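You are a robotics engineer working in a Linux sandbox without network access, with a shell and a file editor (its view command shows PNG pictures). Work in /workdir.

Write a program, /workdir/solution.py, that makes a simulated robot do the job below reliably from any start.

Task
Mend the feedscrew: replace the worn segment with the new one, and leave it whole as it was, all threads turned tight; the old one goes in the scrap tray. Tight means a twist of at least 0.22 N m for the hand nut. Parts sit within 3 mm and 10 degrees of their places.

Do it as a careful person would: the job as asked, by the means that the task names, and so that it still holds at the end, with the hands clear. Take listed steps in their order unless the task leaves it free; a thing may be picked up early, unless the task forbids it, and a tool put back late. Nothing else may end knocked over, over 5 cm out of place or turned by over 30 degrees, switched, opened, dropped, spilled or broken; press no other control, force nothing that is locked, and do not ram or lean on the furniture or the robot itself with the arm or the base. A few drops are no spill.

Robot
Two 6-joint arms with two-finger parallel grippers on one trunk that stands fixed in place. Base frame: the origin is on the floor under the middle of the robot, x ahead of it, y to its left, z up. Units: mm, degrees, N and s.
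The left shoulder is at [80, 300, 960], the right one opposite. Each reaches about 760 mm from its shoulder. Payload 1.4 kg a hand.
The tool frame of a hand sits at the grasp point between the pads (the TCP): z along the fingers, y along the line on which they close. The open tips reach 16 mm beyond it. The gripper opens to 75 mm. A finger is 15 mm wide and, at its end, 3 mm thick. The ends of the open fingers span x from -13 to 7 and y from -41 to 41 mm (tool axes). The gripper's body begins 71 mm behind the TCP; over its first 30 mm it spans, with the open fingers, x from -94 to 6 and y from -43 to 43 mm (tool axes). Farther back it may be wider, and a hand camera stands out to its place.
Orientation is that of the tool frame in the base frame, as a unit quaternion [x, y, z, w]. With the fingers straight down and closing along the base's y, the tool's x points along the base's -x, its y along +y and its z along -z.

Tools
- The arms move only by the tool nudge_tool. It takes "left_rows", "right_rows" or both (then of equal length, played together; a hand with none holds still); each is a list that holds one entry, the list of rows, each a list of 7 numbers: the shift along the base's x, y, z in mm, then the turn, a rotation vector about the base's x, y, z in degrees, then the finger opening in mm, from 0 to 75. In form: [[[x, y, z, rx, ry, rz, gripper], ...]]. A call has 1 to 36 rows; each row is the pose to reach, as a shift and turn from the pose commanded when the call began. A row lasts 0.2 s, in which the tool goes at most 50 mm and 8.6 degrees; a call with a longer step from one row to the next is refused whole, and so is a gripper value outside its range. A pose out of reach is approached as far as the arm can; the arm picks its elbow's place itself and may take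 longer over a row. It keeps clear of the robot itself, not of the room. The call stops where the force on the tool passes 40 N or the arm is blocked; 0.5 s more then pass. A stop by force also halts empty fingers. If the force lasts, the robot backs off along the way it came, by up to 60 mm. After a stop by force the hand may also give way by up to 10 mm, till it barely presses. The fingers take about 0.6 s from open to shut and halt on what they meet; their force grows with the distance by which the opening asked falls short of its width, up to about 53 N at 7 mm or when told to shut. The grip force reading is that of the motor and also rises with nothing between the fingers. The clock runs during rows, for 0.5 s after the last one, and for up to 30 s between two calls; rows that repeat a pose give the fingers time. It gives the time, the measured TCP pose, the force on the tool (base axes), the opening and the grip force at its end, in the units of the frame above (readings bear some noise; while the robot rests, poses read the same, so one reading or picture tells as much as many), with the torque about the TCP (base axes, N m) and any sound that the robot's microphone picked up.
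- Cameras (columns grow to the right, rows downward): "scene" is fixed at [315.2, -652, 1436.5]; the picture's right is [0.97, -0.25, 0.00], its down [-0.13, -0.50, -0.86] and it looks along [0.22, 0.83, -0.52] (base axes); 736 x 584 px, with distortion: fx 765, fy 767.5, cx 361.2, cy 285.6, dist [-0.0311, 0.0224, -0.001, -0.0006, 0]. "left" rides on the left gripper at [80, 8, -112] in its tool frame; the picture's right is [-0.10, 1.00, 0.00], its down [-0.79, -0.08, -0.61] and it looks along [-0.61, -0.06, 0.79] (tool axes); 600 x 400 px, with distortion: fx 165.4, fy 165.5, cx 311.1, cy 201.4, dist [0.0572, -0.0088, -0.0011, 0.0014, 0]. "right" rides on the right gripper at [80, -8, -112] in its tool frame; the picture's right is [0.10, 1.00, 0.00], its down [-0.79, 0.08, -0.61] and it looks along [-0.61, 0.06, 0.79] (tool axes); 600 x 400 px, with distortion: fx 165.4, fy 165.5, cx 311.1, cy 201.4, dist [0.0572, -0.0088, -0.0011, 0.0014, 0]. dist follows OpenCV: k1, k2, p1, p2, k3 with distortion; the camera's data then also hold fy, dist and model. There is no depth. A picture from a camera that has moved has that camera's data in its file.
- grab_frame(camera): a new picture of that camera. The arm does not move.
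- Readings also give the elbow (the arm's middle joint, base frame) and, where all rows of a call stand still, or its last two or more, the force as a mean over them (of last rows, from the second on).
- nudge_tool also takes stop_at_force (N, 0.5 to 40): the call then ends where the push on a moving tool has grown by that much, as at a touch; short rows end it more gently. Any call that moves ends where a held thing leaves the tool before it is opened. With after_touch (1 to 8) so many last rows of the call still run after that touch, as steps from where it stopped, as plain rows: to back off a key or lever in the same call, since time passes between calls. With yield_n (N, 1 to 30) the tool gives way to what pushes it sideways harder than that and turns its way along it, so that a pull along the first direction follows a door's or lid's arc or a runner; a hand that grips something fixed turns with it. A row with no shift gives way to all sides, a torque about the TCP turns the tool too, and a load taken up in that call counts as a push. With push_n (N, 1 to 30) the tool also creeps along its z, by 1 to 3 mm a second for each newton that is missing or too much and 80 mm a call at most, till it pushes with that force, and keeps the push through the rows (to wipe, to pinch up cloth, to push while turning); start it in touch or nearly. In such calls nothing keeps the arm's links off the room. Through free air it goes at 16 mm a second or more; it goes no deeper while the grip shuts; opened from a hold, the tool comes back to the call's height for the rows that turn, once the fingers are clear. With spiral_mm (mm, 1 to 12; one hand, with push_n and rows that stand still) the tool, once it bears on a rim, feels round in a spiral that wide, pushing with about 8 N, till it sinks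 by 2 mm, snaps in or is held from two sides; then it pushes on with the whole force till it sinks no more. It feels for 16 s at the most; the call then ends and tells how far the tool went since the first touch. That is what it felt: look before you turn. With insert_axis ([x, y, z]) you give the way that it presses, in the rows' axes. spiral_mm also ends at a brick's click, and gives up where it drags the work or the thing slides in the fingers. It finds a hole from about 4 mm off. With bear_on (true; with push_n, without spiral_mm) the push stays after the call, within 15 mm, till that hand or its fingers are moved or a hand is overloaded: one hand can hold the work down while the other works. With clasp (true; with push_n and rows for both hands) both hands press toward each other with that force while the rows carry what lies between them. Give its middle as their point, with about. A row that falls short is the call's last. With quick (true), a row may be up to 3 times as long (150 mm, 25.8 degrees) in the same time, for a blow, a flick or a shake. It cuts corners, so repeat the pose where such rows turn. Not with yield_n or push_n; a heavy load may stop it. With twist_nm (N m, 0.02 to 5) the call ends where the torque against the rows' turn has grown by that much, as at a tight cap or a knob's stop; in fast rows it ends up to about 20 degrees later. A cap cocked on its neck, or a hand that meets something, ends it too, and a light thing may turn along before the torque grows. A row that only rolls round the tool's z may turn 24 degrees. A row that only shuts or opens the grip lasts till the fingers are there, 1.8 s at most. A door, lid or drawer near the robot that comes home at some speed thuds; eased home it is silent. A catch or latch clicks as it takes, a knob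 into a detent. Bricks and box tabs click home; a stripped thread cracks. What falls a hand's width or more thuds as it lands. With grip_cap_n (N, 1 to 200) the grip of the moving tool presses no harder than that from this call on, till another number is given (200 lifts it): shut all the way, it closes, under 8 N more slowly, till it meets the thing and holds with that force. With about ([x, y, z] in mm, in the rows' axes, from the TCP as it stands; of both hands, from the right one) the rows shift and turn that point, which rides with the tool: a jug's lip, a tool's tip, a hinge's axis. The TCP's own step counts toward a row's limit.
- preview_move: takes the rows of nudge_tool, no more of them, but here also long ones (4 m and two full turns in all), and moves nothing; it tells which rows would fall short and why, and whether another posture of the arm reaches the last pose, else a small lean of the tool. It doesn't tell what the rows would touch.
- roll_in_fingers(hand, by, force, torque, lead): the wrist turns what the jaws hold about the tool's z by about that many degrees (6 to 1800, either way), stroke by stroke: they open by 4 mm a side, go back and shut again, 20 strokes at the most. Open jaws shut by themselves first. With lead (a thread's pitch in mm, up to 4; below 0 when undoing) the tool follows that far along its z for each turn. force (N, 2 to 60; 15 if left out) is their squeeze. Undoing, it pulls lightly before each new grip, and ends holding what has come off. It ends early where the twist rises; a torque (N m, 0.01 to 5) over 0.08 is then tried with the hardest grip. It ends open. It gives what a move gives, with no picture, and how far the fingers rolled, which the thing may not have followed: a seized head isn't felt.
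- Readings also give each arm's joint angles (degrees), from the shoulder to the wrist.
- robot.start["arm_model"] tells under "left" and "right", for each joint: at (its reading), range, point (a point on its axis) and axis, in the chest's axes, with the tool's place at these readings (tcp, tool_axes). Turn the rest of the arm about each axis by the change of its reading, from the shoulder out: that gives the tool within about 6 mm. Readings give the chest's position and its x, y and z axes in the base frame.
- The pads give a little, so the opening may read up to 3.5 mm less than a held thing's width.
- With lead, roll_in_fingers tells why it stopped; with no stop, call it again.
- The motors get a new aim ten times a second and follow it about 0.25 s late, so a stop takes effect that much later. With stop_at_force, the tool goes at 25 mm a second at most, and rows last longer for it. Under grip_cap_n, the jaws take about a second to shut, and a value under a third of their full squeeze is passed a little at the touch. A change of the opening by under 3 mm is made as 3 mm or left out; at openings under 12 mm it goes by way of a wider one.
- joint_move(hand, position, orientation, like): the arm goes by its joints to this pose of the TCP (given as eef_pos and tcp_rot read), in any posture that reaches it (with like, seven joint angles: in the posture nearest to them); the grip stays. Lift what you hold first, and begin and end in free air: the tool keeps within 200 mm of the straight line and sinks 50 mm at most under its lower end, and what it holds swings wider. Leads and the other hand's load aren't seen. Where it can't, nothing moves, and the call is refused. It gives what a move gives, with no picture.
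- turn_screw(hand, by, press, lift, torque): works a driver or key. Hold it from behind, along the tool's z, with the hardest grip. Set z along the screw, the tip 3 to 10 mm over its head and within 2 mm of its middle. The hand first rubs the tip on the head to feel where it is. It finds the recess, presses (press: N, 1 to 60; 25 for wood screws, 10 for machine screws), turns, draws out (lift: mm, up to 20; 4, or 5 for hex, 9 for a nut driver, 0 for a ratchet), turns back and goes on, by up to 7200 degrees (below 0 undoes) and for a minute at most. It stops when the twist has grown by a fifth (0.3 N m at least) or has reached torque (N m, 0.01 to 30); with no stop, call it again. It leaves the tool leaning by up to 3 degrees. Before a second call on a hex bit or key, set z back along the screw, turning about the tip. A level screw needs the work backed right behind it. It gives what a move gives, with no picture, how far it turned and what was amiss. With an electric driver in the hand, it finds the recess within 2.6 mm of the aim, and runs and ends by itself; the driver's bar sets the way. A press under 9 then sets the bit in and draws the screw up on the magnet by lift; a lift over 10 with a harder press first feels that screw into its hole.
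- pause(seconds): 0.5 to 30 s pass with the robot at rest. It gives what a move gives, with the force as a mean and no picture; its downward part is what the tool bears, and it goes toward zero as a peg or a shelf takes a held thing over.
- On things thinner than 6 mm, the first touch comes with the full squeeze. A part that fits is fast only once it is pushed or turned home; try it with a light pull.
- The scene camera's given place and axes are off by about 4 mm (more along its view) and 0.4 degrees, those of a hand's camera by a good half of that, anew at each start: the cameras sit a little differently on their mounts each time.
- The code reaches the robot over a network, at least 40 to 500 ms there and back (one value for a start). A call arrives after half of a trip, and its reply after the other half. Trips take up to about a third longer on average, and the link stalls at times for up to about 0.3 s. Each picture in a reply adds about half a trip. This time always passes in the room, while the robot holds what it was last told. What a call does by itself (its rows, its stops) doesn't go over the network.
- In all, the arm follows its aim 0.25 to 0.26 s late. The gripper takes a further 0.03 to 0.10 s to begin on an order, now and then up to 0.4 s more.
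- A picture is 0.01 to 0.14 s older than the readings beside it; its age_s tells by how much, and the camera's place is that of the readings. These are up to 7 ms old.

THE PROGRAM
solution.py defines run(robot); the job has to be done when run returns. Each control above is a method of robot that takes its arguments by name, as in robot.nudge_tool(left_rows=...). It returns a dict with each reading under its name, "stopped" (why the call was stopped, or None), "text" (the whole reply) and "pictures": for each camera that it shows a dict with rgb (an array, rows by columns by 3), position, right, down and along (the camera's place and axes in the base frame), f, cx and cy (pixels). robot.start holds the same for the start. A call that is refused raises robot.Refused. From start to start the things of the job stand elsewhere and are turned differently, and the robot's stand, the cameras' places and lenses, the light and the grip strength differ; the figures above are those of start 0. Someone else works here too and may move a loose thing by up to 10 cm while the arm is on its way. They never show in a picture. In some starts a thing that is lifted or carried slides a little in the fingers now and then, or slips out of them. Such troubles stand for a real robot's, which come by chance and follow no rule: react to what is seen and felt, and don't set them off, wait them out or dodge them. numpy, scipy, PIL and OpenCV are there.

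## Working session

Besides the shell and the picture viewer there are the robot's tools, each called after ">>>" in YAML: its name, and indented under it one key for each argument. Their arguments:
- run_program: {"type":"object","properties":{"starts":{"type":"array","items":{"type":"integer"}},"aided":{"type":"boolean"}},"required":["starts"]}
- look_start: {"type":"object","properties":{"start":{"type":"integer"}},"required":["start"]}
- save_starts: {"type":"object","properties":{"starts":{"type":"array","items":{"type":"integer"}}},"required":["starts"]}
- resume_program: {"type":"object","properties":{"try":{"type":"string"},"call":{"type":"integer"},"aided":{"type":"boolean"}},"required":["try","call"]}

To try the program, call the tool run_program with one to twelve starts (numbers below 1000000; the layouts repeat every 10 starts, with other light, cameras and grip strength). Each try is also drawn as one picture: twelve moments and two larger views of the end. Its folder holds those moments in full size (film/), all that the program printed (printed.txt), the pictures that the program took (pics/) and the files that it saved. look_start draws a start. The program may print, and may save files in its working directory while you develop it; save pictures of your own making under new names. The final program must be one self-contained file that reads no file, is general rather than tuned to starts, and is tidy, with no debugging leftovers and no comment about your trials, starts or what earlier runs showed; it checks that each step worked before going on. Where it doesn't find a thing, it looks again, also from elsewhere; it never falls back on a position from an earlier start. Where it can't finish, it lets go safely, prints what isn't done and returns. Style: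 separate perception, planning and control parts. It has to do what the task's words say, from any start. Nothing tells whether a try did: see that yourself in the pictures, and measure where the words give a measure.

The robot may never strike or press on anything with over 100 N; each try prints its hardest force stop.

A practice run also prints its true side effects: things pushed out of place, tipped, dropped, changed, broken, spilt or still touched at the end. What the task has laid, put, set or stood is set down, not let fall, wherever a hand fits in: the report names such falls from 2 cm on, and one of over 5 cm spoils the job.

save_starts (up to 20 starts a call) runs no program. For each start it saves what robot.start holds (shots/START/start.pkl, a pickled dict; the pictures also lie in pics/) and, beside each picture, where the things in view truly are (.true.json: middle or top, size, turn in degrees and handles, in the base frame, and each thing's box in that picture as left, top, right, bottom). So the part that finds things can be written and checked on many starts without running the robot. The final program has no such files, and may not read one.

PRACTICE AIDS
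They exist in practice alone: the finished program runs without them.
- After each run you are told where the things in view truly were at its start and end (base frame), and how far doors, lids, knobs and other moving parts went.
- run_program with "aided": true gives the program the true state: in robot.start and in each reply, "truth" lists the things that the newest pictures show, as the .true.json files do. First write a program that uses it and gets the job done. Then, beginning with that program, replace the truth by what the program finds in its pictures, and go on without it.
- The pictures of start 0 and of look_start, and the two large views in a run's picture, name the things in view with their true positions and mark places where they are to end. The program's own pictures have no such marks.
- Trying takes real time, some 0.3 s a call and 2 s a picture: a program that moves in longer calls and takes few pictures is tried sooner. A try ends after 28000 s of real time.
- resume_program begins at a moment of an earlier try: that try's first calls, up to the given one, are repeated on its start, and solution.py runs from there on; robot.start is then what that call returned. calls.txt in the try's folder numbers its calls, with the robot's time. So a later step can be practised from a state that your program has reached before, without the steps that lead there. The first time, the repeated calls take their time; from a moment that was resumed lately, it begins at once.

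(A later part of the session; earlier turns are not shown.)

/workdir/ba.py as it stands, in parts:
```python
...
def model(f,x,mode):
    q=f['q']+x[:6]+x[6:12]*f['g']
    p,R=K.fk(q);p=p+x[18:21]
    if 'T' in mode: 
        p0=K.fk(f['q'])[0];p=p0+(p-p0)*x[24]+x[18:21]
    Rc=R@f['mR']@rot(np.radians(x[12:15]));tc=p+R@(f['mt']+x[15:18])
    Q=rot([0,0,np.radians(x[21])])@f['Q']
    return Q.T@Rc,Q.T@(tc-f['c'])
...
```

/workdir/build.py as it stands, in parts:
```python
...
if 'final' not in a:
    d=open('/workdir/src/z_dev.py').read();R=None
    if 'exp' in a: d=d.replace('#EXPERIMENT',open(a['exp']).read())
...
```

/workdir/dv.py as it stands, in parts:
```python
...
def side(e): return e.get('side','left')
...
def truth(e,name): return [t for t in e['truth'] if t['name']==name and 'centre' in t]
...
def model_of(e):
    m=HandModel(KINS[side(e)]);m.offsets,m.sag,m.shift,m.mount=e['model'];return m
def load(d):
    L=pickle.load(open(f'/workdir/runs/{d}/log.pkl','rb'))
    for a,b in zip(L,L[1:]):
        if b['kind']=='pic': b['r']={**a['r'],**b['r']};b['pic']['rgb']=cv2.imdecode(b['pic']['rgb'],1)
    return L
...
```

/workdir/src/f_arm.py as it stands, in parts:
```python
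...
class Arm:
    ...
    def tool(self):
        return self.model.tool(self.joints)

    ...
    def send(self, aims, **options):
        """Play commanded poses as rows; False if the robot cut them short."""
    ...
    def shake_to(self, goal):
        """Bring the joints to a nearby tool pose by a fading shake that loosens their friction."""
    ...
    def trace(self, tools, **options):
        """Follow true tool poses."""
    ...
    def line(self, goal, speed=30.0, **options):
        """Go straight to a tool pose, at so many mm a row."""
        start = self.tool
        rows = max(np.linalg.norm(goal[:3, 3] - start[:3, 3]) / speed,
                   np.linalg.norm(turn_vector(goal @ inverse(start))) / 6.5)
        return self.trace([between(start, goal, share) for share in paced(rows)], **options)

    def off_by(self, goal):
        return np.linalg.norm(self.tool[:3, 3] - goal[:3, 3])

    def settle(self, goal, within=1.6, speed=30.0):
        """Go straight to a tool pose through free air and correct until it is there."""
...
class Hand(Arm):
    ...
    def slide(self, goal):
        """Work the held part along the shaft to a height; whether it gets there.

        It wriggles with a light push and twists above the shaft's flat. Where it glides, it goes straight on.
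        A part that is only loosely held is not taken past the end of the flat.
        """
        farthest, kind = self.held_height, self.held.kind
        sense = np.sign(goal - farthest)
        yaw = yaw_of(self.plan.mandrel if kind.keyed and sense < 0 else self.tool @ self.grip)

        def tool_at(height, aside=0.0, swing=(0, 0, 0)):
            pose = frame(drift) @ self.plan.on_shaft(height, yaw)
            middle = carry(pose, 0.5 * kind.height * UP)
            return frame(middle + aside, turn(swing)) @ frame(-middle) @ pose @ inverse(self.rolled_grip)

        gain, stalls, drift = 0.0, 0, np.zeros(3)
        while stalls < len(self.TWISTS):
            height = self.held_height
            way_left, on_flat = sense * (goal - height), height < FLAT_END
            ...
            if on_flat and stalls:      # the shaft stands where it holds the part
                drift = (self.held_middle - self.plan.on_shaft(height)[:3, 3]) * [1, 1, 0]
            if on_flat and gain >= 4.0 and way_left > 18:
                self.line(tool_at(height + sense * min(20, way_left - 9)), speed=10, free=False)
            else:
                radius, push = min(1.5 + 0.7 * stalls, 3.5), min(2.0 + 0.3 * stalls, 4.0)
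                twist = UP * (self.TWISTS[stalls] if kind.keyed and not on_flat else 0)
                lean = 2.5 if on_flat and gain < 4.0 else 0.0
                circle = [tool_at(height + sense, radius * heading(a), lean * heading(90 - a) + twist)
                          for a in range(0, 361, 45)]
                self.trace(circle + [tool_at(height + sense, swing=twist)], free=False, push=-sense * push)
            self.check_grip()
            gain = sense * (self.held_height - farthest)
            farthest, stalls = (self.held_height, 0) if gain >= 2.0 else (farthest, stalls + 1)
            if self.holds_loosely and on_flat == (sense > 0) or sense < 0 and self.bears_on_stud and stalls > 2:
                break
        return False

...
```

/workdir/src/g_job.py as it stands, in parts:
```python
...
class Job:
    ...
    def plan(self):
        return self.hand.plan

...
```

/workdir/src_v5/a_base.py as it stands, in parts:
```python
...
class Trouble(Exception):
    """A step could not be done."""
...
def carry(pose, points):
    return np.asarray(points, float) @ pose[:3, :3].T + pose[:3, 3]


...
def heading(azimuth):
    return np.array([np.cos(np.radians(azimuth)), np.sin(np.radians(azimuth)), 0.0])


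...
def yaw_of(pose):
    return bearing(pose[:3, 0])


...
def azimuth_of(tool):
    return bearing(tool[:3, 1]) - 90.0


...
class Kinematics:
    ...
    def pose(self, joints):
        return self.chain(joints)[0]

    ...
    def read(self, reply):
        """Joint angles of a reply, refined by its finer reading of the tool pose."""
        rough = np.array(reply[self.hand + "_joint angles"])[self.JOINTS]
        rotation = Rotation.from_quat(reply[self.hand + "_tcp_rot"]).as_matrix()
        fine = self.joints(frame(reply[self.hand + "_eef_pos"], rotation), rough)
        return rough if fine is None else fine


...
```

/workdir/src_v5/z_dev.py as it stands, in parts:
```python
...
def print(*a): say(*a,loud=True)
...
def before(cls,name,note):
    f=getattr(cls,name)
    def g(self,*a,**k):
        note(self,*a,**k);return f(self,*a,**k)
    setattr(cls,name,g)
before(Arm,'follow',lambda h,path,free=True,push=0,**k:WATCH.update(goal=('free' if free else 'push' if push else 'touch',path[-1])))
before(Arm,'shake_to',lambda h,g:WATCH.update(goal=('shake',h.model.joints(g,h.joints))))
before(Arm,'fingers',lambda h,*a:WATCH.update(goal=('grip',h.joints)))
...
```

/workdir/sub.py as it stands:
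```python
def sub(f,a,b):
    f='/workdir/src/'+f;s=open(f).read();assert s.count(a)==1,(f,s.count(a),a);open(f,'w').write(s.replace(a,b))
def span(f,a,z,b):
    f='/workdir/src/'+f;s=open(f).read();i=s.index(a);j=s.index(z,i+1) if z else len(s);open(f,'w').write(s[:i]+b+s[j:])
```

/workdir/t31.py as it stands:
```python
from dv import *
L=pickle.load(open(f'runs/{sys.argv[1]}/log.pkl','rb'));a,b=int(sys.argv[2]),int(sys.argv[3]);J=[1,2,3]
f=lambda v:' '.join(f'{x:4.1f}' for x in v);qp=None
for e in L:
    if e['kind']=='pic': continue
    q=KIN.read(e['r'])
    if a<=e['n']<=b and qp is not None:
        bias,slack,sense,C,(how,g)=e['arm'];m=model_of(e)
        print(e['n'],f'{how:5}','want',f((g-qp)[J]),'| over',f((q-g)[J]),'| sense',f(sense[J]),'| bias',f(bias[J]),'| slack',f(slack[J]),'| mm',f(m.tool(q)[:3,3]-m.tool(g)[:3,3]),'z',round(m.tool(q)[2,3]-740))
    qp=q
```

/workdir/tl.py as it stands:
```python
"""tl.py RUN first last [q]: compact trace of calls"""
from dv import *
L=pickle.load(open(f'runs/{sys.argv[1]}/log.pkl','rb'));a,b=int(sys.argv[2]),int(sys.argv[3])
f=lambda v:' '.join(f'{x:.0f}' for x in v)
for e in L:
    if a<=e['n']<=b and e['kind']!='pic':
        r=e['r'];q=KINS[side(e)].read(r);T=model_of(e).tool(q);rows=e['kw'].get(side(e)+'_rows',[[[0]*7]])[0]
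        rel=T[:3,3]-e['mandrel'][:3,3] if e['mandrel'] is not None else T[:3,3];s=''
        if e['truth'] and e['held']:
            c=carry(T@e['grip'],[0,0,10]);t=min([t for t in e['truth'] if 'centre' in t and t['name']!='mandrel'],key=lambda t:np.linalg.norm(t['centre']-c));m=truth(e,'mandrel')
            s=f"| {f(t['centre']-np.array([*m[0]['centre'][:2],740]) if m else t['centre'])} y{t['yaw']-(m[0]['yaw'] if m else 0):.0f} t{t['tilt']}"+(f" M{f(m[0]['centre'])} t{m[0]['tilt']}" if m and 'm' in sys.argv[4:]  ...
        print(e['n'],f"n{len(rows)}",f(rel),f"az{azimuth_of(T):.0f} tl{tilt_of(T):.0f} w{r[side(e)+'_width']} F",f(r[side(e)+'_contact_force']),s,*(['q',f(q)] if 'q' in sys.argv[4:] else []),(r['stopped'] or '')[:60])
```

```bash
cd /workdir; python t31.py 039_start54 540 546 | cut -c1-160; python t31.py 039_start54 592 604 | cut -c1-160;  python t31.py 039_start54 653 663 | cut -c1-160; python t31.py 039_start54 711 718 | cut -c1-160;  python t31.py 039_start54 778 788 | cut -c1-160
```

```text
540 free  want -16.8 -4.2 20.8 | over  1.1  0.2 -0.7 | sense -1.0 -1.0  1.0 | bias  1.0  0.0 -0.9 | slack  1.0  0.4  0.6 | mm -1.0 -1.0 -5.1 z 83
541 free  want  0.4 -28.4 27.6 | over  1.8  0.5 -0.6 | sense  1.0 -1.0  1.0 | bias  0.9  0.0 -0.8 | slack  1.1  0.4  0.7 | mm -1.3  0.7 -13.1 z 171
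542 free  want -1.8 -0.5  0.6 | over  0.9  0.0 -0.0 | sense -1.0 -1.0  1.0 | bias  0.9 -0.1 -0.7 | slack  1.1  0.4  0.7 | mm -0.5  0.1 -5.5 z 178
544 free  want  4.9 -11.7  6.1 | over  2.1 -0.5 -0.1 | sense  1.0 -1.0  1.0 | bias  0.7 -0.1 -0.7 | slack  1.2  0.4  0.7 | mm  2.3  0.9 -11.8 z 193
545 free  want  9.3 -14.0  2.9 | over -0.4  0.5 -0.1 | sense  1.0 -1.0  1.0 | bias  0.7 -0.1 -0.7 | slack  1.2  0.4  0.7 | mm -2.6 -1.1  0.1 z 203
546 free  want  0.8  0.4 -1.1 | over -0.4  0.5 -0.6 | sense  1.0  1.0 -1.0 | bias  0.8 -0.1 -0.7 | slack  1.2  0.5  0.7 | mm -0.3 -0.9  1.3 z 198
592 free  want  0.8  1.0 -0.6 | over -0.3 -0.4  0.1 | sense  1.0  1.0 -1.0 | bias  4.0 -2.6  1.7 | slack  1.0  0.4  0.6 | mm  1.9 -0.3  4.3 z 194
594 free  want 39.1 -31.2 -8.1 | over -1.2  3.7 -3.1 | sense  1.0  1.0 -1.0 | bias  4.0 -2.5  1.7 | slack  1.0  0.5  0.6 | mm -6.4  2.9 -4.8 z 81
596 free  want  5.9 -1.3 -3.9 | over -0.6  1.1 -1.2 | sense  1.0 -1.0 -1.0 | bias  4.0 -2.5  1.7 | slack  1.0  0.5  0.6 | mm -0.6 -0.6  1.2 z 45
597 free  want  3.3 -0.5 -2.2 | over -0.2  0.5 -0.9 | sense  1.0 -1.0 -1.0 | bias  4.1 -2.6  1.8 | slack  1.0  0.6  0.5 | mm  1.4  0.5  1.1 z 22
598 shake want  0.2 -0.5  0.9 | over -0.2  1.2 -1.3 | sense  0.0  0.0  0.0 | bias  4.1 -2.6  2.0 | slack  1.1  0.6  0.4 | mm -1.5 -0.3 -1.7 z 20
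599 shake want  0.2 -1.2  1.3 | over -0.2  0.9 -1.1 | sense  0.0  0.0  0.0 | bias  4.2 -2.9  2.3 | slack  1.1  0.6  0.4 | mm -0.7 -0.4 -1.1 z 20
600 grip  want  0.1 -0.1  0.1 | over -0.1  0.2 -0.1 | sense  0.0  0.0  0.0 | bias  4.3 -3.2  2.6 | slack  1.1  0.6  0.4 | mm -0.4  0.4 -0.1 z 20
601 free  want -7.5 -3.0 10.5 | over  0.5 -0.5  0.7 | sense -1.0 -1.0  1.0 | bias  4.3 -3.2  2.6 | slack  1.1  0.6  0.4 | mm -0.7 -0.9 -2.3 z 83
602 free  want -40.0 33.0  6.7 | over  1.9 -3.5  3.1 | sense  1.0 -1.0 -1.0 | bias  4.2 -3.1  2.4 | slack  1.1  0.5  0.3 | mm  3.6 -5.2  3.1 z 192
604 free  want  2.7 -5.0  0.6 | over -0.1  0.1 -0.5 | sense  1.0 -1.0  1.0 | bias  4.2 -3.1  2.4 | slack  1.1  0.5  0.3 | mm  2.2  1.3  0.9 z 203
653 free  want  0.5  1.1 -1.4 | over -0.1 -0.6  1.1 | sense  1.0  1.0 -1.0 | bias  4.7 -3.7  3.6 | slack  0.8  0.9  0.4 | mm -1.3 -1.2  2.4 z 192
655 free  want  8.8 -8.8 -0.4 | over  0.0 -0.7  0.5 | sense  1.0 -1.0 -1.0 | bias  4.7 -3.6  3.5 | slack  0.8  1.0  0.5 | mm  2.2  0.7  3.4 z 190
656 free  want  8.3 -10.4  2.3 | over -0.5  0.8 -1.1 | sense  1.0 -1.0  1.0 | bias  4.7 -3.5  3.5 | slack  0.8  0.9  0.5 | mm  0.2 -1.4  0.8 z 187
657 shake want  0.5 -0.8  1.1 | over -0.1  0.5 -0.7 | sense  0.0  0.0  0.0 | bias  4.7 -3.6  3.6 | slack  0.9  1.0  0.6 | mm  0.2 -0.1 -1.3 z 185
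658 grip  want  0.1 -0.1  0.0 | over -0.1  0.3 -0.2 | sense  0.0  0.0  0.0 | bias  4.7 -3.8  3.9 | slack  0.9  1.0  0.6 | mm -0.2  0.2 -0.0 z 185
659 free  want 12.7 -22.1 29.5 | over  3.8 -6.2  6.9 | sense  1.0 -1.0  1.0 | bias  4.7 -3.8  3.9 | slack  0.9  1.0  0.6 | mm -2.1  0.5  1.1 z 187
660 grip  want  0.0 -0.1  0.0 | over  0.5 -0.8  0.0 | sense  1.0 -1.0  1.0 | bias  4.7 -3.8  3.9 | slack  0.9  1.0  0.6 | mm  2.5 -3.1  0.2 z 187
661 push  want -4.3  7.1 -7.0 | over  7.5 -12.3 11.3 | sense  1.0 -1.0  1.0 | bias  4.7 -3.8  3.9 | slack  0.9  1.0  0.6 | mm  4.1  0.9  2.3 z 188
662 grip  want  0.1 -0.2  0.1 | over -0.1  0.1 -0.0 | sense  1.0 -1.0  1.0 | bias  4.7 -3.8  3.9 | slack  0.9  1.0  0.6 | mm -0.4 -1.0  0.6 z 189
663 free  want -7.5 12.3 -11.3 | over  0.5 -1.0  0.8 | sense  1.0 -1.0  1.0 | bias  4.7 -3.8  3.9 | slack  0.9  1.0  0.6 | mm  0.4 -1.7  0.4 z 186
711 free  want -7.3 11.4 -10.9 | over -0.2  0.4 -0.4 | sense  1.0 -1.0  1.0 | bias  4.3 -3.1  3.4 | slack  0.6  0.5  0.3 | mm  0.0  0.7 -0.3 z 180
712 grip  want  0.0 -0.1  0.0 | over  0.4 -0.6  0.2 | sense  1.0 -1.0  1.0 | bias  4.3 -3.1  3.5 | slack  0.6  0.6  0.3 | mm  1.3 -2.1  0.1 z 181
713 push  want -0.2  0.3  0.1 | over -10.5 18.4 -25.9 | sense  1.0 -1.0  1.0 | bias  4.3 -3.1  3.5 | slack  0.6  0.6  0.3 | mm -0.5 -3.1 -0.8 z 180
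714 grip  want  0.1 -0.1  0.1 | over -0.1  0.2 -0.1 | sense  1.0 -1.0  1.0 | bias  4.3 -3.1  3.5 | slack  0.6  0.6  0.3 | mm -0.4  0.3 -0.1 z 180
715 free  want  0.3 -0.8  2.2 | over  3.9 -2.4  2.5 | sense  1.0 -1.0  1.0 | bias  4.3 -3.1  3.5 | slack  0.6  0.6  0.3 | mm -1.7 -0.5 -20.6 z 160
716 free  want -3.9  2.4 -2.5 | over  1.1 -0.9  1.2 | sense -1.0  1.0 -1.0 | bias  4.3 -3.1  3.5 | slack  0.6  0.6  0.3 | mm -0.9 -0.2 -5.1 z 175
717 shake want -1.1  0.9 -1.2 | over  0.7 -0.4  0.6 | sense  0.0  0.0  0.0 | bias  4.2 -3.0  3.3 | slack  0.7  0.7  0.5 | mm -0.5  1.5 -4.1 z 176
718 shake want -0.7  0.4 -0.6 | over  0.4 -0.0  0.2 | sense  0.0  0.0  0.0 | bias  3.9 -2.8  3.0 | slack  0.7  0.7  0.5 | mm -0.8  0.1 -2.9 z 177
778 touch want -0.5  0.4 -1.2 | over -0.2  0.7 -0.1 | sense -1.0  1.0 -1.0 | bias  3.7 -3.2  3.0 | slack  0.8  0.7  0.6 | mm -3.4  0.6 -1.1 z 177
779 grip  want  0.1 -0.1  0.1 | over  0.0  0.1  0.1 | sense -1.0  1.0 -1.0 | bias  3.7 -3.2  3.0 | slack  0.8  0.7  0.6 | mm -0.4  0.4 -0.4 z 177
780 free  want -1.8  2.7 -4.6 | over -0.6  1.4 -1.4 | sense -1.0  1.0 -1.0 | bias  3.7 -3.2  3.0 | slack  0.8  0.7  0.6 | mm -1.7 -0.7 -1.1 z 177
781 free  want -15.4 16.0 -0.4 | over -0.5 -0.6  0.5 | sense -1.0  1.0  1.0 | bias  3.7 -3.4  3.2 | slack  0.8  0.6  0.5 | mm  1.0 -0.8  5.9 z 198
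782 free  want -1.2  2.7 -0.4 | over -0.2 -0.8  0.3 | sense -1.0  1.0 -1.0 | bias  3.8 -3.3  3.2 | slack  0.7  0.6  0.5 | mm  2.6 -2.3  5.8 z 196
784 free  want 41.2 -58.3 22.5 | over -2.5  4.4 -2.4 | sense -1.0  1.0 -1.0 | bias  3.8 -3.1  3.2 | slack  0.7  0.7  0.5 | mm -5.5  3.1  0.4 z 180
786 grip  want  0.1 -0.2  0.1 | over -0.1  0.2 -0.1 | sense -1.0  1.0 -1.0 | bias  3.8 -3.1  3.2 | slack  0.7  0.7  0.5 | mm -0.4  0.0 -0.1 z 180
787 free  want -43.9 31.5 34.4 | over  1.8 -4.9  3.2 | sense -1.0  1.0  1.0 | bias  3.8 -3.1  3.2 | slack  0.7  0.7  0.5 | mm  4.8 -1.9 13.1 z 307
788 free  want -1.8  4.9 -3.2 | over -0.1  0.2  0.3 | sense -1.0  1.0 -1.0 | bias  3.8 -3.1  3.2 | slack  0.7  0.7  0.5 | mm -2.1 -2.9 -0.3 z 293
```

```bash
cd /workdir; cat t20.py; python t20.py 030 | cut -c1-170; sed -n '/def shake_to/,/def trace/p;/def settle/,/def travel/p' src_v3/f_arm.py
```

```text
"""entry errors of put_on: settle residual, model error, touch estimate"""
from dv import *
import re
for run in sys.argv[1:]:
  for d in sorted(glob.glob(f'runs/{run}_start*')):
    L=pickle.load(open(d+'/log.pkl','rb'));out=[];seen=set()
    for i,e in enumerate(L):
        if e['kind']=='pic' or not e.get('held') or not (e['tag'] or '').startswith('put on') or side(e)!='left' or e['tag'] in seen: continue
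        if len(e['kw']['left_rows'][0])!=11: continue
        def state(e):
            T=model_of(e).tool(KIN.read(e['r']));h=heading(azimuth_of(T));B=np.array([h,np.cross(UP,h)])
            c=carry(T@e['grip'],[0,0,10]);rel=c-e['mandrel'][:3,3];m=truth(e,'mandrel')
            t=min([t for t in e['truth'] if 'centre' in t and t['name']!='mandrel'],key=lambda t:np.linalg.norm(t['centre']-c))
            return B@rel,B@(np.array(t['centre'])-m[0]['centre'])-B@rel,rel[2]-10
        if np.linalg.norm(state(e)[0])>10: continue
        seen.add(e['tag']);j=i
        while L[j+1].get('held') and L[j+1]['kind']!='pic' and j+2<len(L) and L[j+1]['kw']['left_rows'][0][-1][6]==0: j+=1
        S=[state(x) for x in L[i-3:j+1] if x['kind']!='pic'];a=S[2];err=np.mean([s[1] for s in S[:5]],0)
        low=np.mean([s[0] for s in S if s[2]<150] or [S[-1][0]],0)
        out.append(f"{e['held'][:3]} s({a[0][0]:4.1f},{a[0][1]:4.1f}) e({err[0]:4.1f},{err[1]:4.1f}) t({-low[0]:4.1f},{-low[1]:4.1f}) n{j-i+1:<2}")
    print(d[5:8],d[14:],'|'.join(out))
030 40 new s( 0.3, 0.9) e( 3.6,-0.2) t( 3.2, 0.1) n9 |seg s(-0.7, 1.9) e( 2.1,-1.9) t( 2.0,-1.8) n7 |seg s(-0.4, 0.7) e( 2.6,-2.0) t( 2.4,-1.5) n7 |end s(-0.2, 0.4) e( 1.
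030 41 new s( 0.5,-0.2) e( 2.7,-0.5) t( 2.1,-0.7) n9 |seg s(-0.2, 0.6) e( 2.9,-0.2) t( 2.4,-0.6) n8 |seg s( 0.1, 0.1) e( 2.7, 0.3) t( 2.4, 0.1) n6 |end s(-0.0,-0.0) e( 1.
030 42 new s( 0.1,-0.6) e( 1.0,-1.8) t( 1.9,-0.7) n11|seg s(-0.5, 0.4) e( 2.0,-0.1) t( 2.1, 0.8) n10|seg s(-0.3,-0.0) e( 2.8,-2.1) t( 2.6,-0.7) n8 |end s( 4.0,-1.9) e(-0.
030 43 new s(-0.4, 0.0) e( 4.8, 0.2) t( 3.2, 1.0) n9 |seg s( 0.2,-0.3) e( 3.9,-1.5) t( 2.7,-0.1) n8 |seg s(-0.7,-0.5) e( 3.2,-2.0) t( 1.9,-0.1) n7 |end s(-0.7, 0.2) e( 0.
030 44 new s(-1.5,-0.5) e( 3.4, 1.2) t( 3.1, 1.3) n9 |seg s(-0.5,-0.5) e( 1.3,-0.6) t( 1.5, 0.3) n8 |seg s(-0.4,-0.3) e( 2.4, 0.2) t( 2.8, 1.0) n7 |end s(-0.7,-0.7) e( 0.
030 45 new s(-0.1, 0.3) e( 2.1,-2.0) t( 1.9,-0.9) n9 |seg s(-0.3,-0.2) e( 2.7,-1.5) t( 2.9,-0.3) n8 |seg s(-1.6, 0.4) e( 3.2, 0.2) t( 5.3,-22.4) n18|end s( 0.2,-0.8) e(-0
030 46 new s(-1.4, 0.0) e( 0.6, 0.6) t( 1.1, 0.3) n11|seg s(-1.3, 0.3) e( 2.1, 1.4) t( 2.4, 0.5) n8 |seg s(-0.8, 0.5) e( 1.0, 0.6) t( 1.6,-0.2) n6 |end s(-0.9,-0.4) e(-0.
030 47 new s(-0.1,-1.1) e( 4.6, 1.2) t( 3.8, 1.2) n7 |seg s(-0.3,-0.4) e( 3.3,-0.9) t( 2.7,-0.6) n7 |seg s(-0.5, 0.6) e( 2.9,-1.0) t( 2.6, 0.0) n6 |end s( 0.5,-1.0) e( 2.
030 48 new s(-2.0, 0.0) e( 3.9,-1.8) t( 3.6,-1.2) n9 |seg s(-1.5,-0.1) e( 0.9, 1.3) t( 0.9, 0.5) n8 |seg s(-0.9,-0.2) e( 1.5, 0.6) t( 1.7, 1.0) n7 |end s(-1.6, 0.1) e(-0.
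030 49 new s(-1.1,-0.3) e( 1.5,-1.2) t( 2.0,-0.2) n10|seg s(-0.8, 0.1) e( 2.7,-2.6) t( 3.2,-0.9) n8 |seg s( 0.7,-0.1) e( 1.4,-1.8) t( 2.1,-0.6) n6 |end s(-1.2,-1.2) e(-0.
    def shake_to(self, goal):
        """Bring the joints to a nearby tool pose by a fading shake that loosens their friction."""
        middle = self.model.joints(goal, self.joints) + self.bias
        swing = self.slack * [1, 1, -1, 1, 1, 1]
        sizes = (1.6, -1.45, 1.3, -1.15, 1.0, -0.85, 0.7, -0.5, 0.0)
        self.sense = np.zeros(6)
        self.send([self.kinematics.pose(middle + size * swing) for size in sizes])

    def trace(self, tools, **options):
    def settle(self, goal, within=1.6, speed=30.0):
        """Go straight to a tool pose through free air and correct until it is there."""
        if self.off_by(goal) > 5:
            self.line(goal, speed)
        for _ in range(3):
            if within < self.off_by(goal) < 8:
                self.shake_to(goal)
        if self.off_by(goal) >= 8:
            raise Trouble("the hand does not get to its place")

    def travel(self, waypoints):
```

```bash
cd /workdir; cat > t33.py <<'E'
"""t33.py RUNS: descent per wriggle against the true offset of the aim along the heading"""
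from dv import *
rows=[]
for run in sys.argv[1:]:
  for d in sorted(glob.glob(f'runs/{run}_start*')):
    if d.endswith('039_start54'): continue
    L=[e for e in pickle.load(open(d+'/log.pkl','rb')) if e['kind']!='pic']
    for p,e in zip(L,L[1:]):
        if not e.get('held') or 'seg' not in e['held'] or not p.get('held') or not (e['tag'] or '').startswith('put on') or side(e)!='left' or len(e['kw']['left_rows'][0])!=11: continue
        def st(e):
            T=model_of(e).tool(KIN.read(e['r']));h=heading(azimuth_of(T))
            c=carry(T@e['grip'],[0,0,14]);rel=c-e['mandrel'][:3,3];m=truth(e,'mandrel')
            t=min([t for t in e['truth'] if 'centre' in t and t['name']!='mandrel'],key=lambda t:np.linalg.norm(t['centre']-c))
            return h@(np.array(t['centre'])-m[0]['centre']-rel),t['centre'][2]-740-14,np.linalg.norm(rel[:2])
        a,b=st(p),st(e)
        if b[2]<10: rows.append((a[0],a[1],a[1]-b[1],{'new':56.3,'segment 3':84.6,'segment 4':112.9}.get(e['held'],56.3)))
R=np.array(rows)
for name,sel in (('stud',R[:,1]>160),('shoulder',(R[:,1]<=160)&(R[:,1]>150)),('entry',(R[:,1]<=150)&(R[:,1]>135)),('flat',(R[:,1]<=135)&(R[:,1]-R[:,3]>7))):
    print(name,[(lo,int(s.sum()),round(float(R[s,2].mean()),1)) for lo in (-3,-1.5,0,1.5,3) for s in [sel&(R[:,0]>=lo)&(R[:,0]<lo+1.5)] if s.any()])
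E
python t33.py 028 030 039
```

```text
stud [(-3, 5, 6.8), (-1.5, 20, 8.3), (0, 40, 9.4), (1.5, 53, 10.8), (3, 19, 12.6)]
shoulder [(-3, 1, 5.0), (-1.5, 20, 4.2), (0, 32, 6.0), (1.5, 42, 7.6), (3, 19, 7.8)]
entry [(-1.5, 11, 4.0), (0, 8, 7.1), (1.5, 29, 5.9), (3, 16, 7.5)]
flat [(-3, 7, 3.1), (-1.5, 29, 3.4), (0, 35, 4.5), (1.5, 85, 7.2), (3, 43, 8.0)]
```

```bash
cd /workdir; python t20.py 028 030 039 2>/dev/null | python -c "
import sys,re
for k in ('end','han'):
    pass
T=sys.stdin.read()
for k in ('end','han'):
    R=sorted((float(m[2]),float(m[3]),int(m[4])) for m in re.findall(k+r' s\(([- .\d]+),([- .\d]+)\) e\(([- .\d]+),([- .\d]+)\) t\([^)]*\) n(\d+)',T))
    print(k,' '.join(f'{a:.1f}/{b:.1f}:{n}' for a,b,n in R))
"; python tl.py 039_start54 630 649 | cut -c1-100; python tl.py 039_start53 312 323 | cut -c1-100
```

```text
end -1.1/-0.2:6 -0.8/-1.5:5 -0.7/-1.6:5 -0.7/0.7:5 -0.3/-0.4:6 -0.2/-0.9:5 -0.2/0.2:9 -0.1/-0.4:5 0.0/-0.3:6 0.1/-0.5:6 0.2/-1.6:6 0.4/-1.1:4 0.4/-0.9:4 0.5/-0.3:4 0.8/-0.7:5 0.9/-0.8:5 0.9/-0.0:5 1.1/-2.0:4 1.1/-1.3:4 1.1/0.3:4 1.1/0.6:4 1.3/-0.9:4 1.4/-0.9:5 1.8/-1.0:4 1.8/-0.5:4 2.2/-0.4:4
han -2.7/-2.1:8 -2.7/-0.4:2 -2.2/1.0:4 -2.0/-1.3:12 -2.0/-0.5:9 -1.9/0.5:7 -1.5/-0.5:4 -1.2/0.5:2 -1.1/-1.6:5 -1.1/-0.1:3 -0.9/-1.0:2 -0.6/-2.6:4 -0.6/-0.6:2 -0.3/-1.2:2 -0.3/0.0:2 -0.2/-1.2:2 -0.1/-0.5:2 0.1/-2.2:3 0.1/-1.0:2 0.2/1.5:1 0.3/1.3:2 0.4/-1.6:1 0.6/-1.2:2 0.6/-0.9:2 1.2/-1.3:1 1.6/-1.5:2
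630 n5 -54 18 206 az-19 tl35 w36.2 F -4 1 -2 | -52 17 200 y224 t1 
631 n5 -4 4 199 az-19 tl35 w36.2 F -7 2 -2 | -3 1 193 y224 t0 
632 n9 -5 2 193 az-19 tl35 w36.2 F -1 2 -1 | -3 1 186 y224 t1 
633 n9 -4 1 194 az-19 tl35 w36.2 F 1 -0 -0 | -3 0 187 y224 t1 
634 n9 -5 3 193 az-19 tl35 w36.2 F -2 -0 -2 | -4 0 187 y224 t1 
635 n9 -4 2 198 az-19 tl36 w36.2 F -0 1 -0 | -3 -1 191 y224 t0 
636 n9 -4 1 196 az-19 tl36 w36.2 F 0 -0 -0 | -2 -1 190 y224 t0 
637 n11 -8 -0 191 az-20 tl35 w36.2 F 4 -1 1 | -6 -1 184 y224 t1 
638 n11 -5 -1 191 az-20 tl36 w36.2 F 5 -2 1 | -3 -2 184 y224 t1 
639 n11 -6 0 190 az-19 tl35 w36.2 F 3 -1 2 | -4 -1 184 y224 t1 
640 n11 -5 0 190 az-19 tl35 w36.2 F 4 -0 2 | -4 -1 184 y224 t1 
641 n4 2 0 202 az-19 tl36 w36.2 F -4 0 -1 | 2 -3 197 y224 t1 
642 n4 -4 -1 194 az-19 tl35 w36.2 F -0 -0 1 | -2 -1 187 y224 t1 
643 n9 -3 1 195 az-19 tl36 w36.2 F 2 -1 -0 | -2 -1 189 y224 t1 
644 n9 -3 0 195 az-19 tl35 w36.2 F -1 -1 -0 | -2 -2 189 y224 t1 
645 n9 -1 1 197 az-19 tl36 w36.2 F -2 2 -2 | -1 -2 190 y224 t1 
646 n11 -5 -1 191 az-20 tl35 w36.2 F 5 -0 0 | -3 -2 184 y224 t1 
647 n11 -3 -2 191 az-20 tl35 w36.2 F 4 -2 2 | -1 -2 184 y224 t0 
648 n11 -2 1 184 az-19 tl35 w36.2 F 3 -0 1 | 0 0 177 y225 t0 
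649 n2 -2 2 183 az-19 tl35 w58.2 F -0 -1 1 | 0 0 177 y224 t0 
312 n8 -75 44 187 az-30 tl35 w36.2 F 0 0 -2 | -73 40 179 y226 t0 
314 n5 -51 33 204 az-30 tl35 w36.2 F -4 2 -2 | -50 27 198 y226 t0 
315 n5 -5 1 202 az-30 tl35 w36.2 F -4 2 -1 | -3 -2 196 y226 t0 
316 n4 -5 4 197 az-30 tl35 w36.2 F -0 0 2 | -4 -1 191 y226 t0 
317 n9 -5 3 196 az-30 tl35 w36.2 F 3 -2 1 | -3 -1 189 y226 t0 
318 n9 -4 3 196 az-30 tl35 w36.2 F -1 -0 -3 | -3 -2 189 y226 t0 
319 n11 -8 3 192 az-30 tl34 w36.2 F 4 -2 1 | -5 0 184 y227 t1 
320 n11 -5 2 191 az-30 tl35 w36.2 F 5 -2 3 | -3 -1 184 y226 t0 
321 n11 -4 2 189 az-30 tl35 w36.2 F 4 -1 -0 | -1 -1 182 y227 t0 
322 n11 -3 2 184 az-30 tl35 w36.2 F 5 -2 0 | 0 0 177 y227 t0 
323 n2 -4 3 183 az-30 tl34 w58.2 F 4 -2 -0 | 0 0 177 y227 t0 
```

```bash
cd /workdir; cat > ed12.py <<'E'
from sub import *
F='f_arm.py'
span(F,'    def shake_to','    def trace','''    def shake_to(self, joints):
        """Bring the joints to nearby readings by a fading shake that loosens their friction."""
        swing = self.slack * [1, 1, -1, 1, 1, 1]
        sizes = (1.6, -1.45, 1.3, -1.15, 1.0, -0.85, 0.7, -0.5, 0.0)
        self.sense = np.zeros(6)
        return self.send([self.kinematics.pose(joints + self.bias + size * swing) for size in sizes])

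''')
span(F,'    def settle','    def travel','''    def settle(self, goal, within=1.6, speed=30.0):
        """Go straight to a tool pose through free air and correct until it is there."""
        unhindered = self.off_by(goal) <= 5 or self.line(goal, speed)
        joints, lead = self.model.joints(goal, self.joints), np.zeros(6)
        for _ in range(4):
            if unhindered and within < self.off_by(goal) < 11:
                unhindered = self.shake_to(joints + lead)
                lead += np.clip(0.4 * (joints - self.joints), -0.3, 0.3)
        if not unhindered or self.off_by(goal) > 7:
            raise Trouble("the hand does not get to its place")

''')
sub(F,'''                circle = [tool_at(height + sense, radius * heading(a), lean * heading(90 - a) + twist)
                          for a in range(0, 361, 45)]
                self.trace(circle + [tool_at(height + sense, swing=twist)], free=False, push=-sense * push)
''','''                circle = [tool_at(height + sense, ahead + radius * heading(a), lean * heading(90 - a) + twist)
                          for a in range(0, 361, 45)]
                self.trace(circle + [tool_at(height + sense, ahead, twist)], free=False, push=-sense * push)
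''')
sub(F,'''        yaw = yaw_of(self.plan.mandrel if kind.keyed and sense < 0 else self.tool @ self.grip)
''','''        yaw = yaw_of(self.plan.mandrel if kind.keyed and sense < 0 else self.tool @ self.grip)
        ahead = -2.2 * sense * heading(azimuth_of(self.tool))       # a push downward draws the soft hand back
''')
sub('z_dev.py',"before(Arm,'shake_to',lambda h,g:WATCH.update(goal=('shake',h.model.joints(g,h.joints))))","before(Arm,'shake_to',lambda h,g:WATCH.update(goal=('shake',g)))")
E
python ed12.py && python build.py && python undefined.py; awk 'length>118{print FILENAME": "FNR}' src/[a-y]*.py
```

```text
undefined set()
unused {'__getattr__', '__add__', 'run', '__len__', '_'}
unknown attrs set()
```

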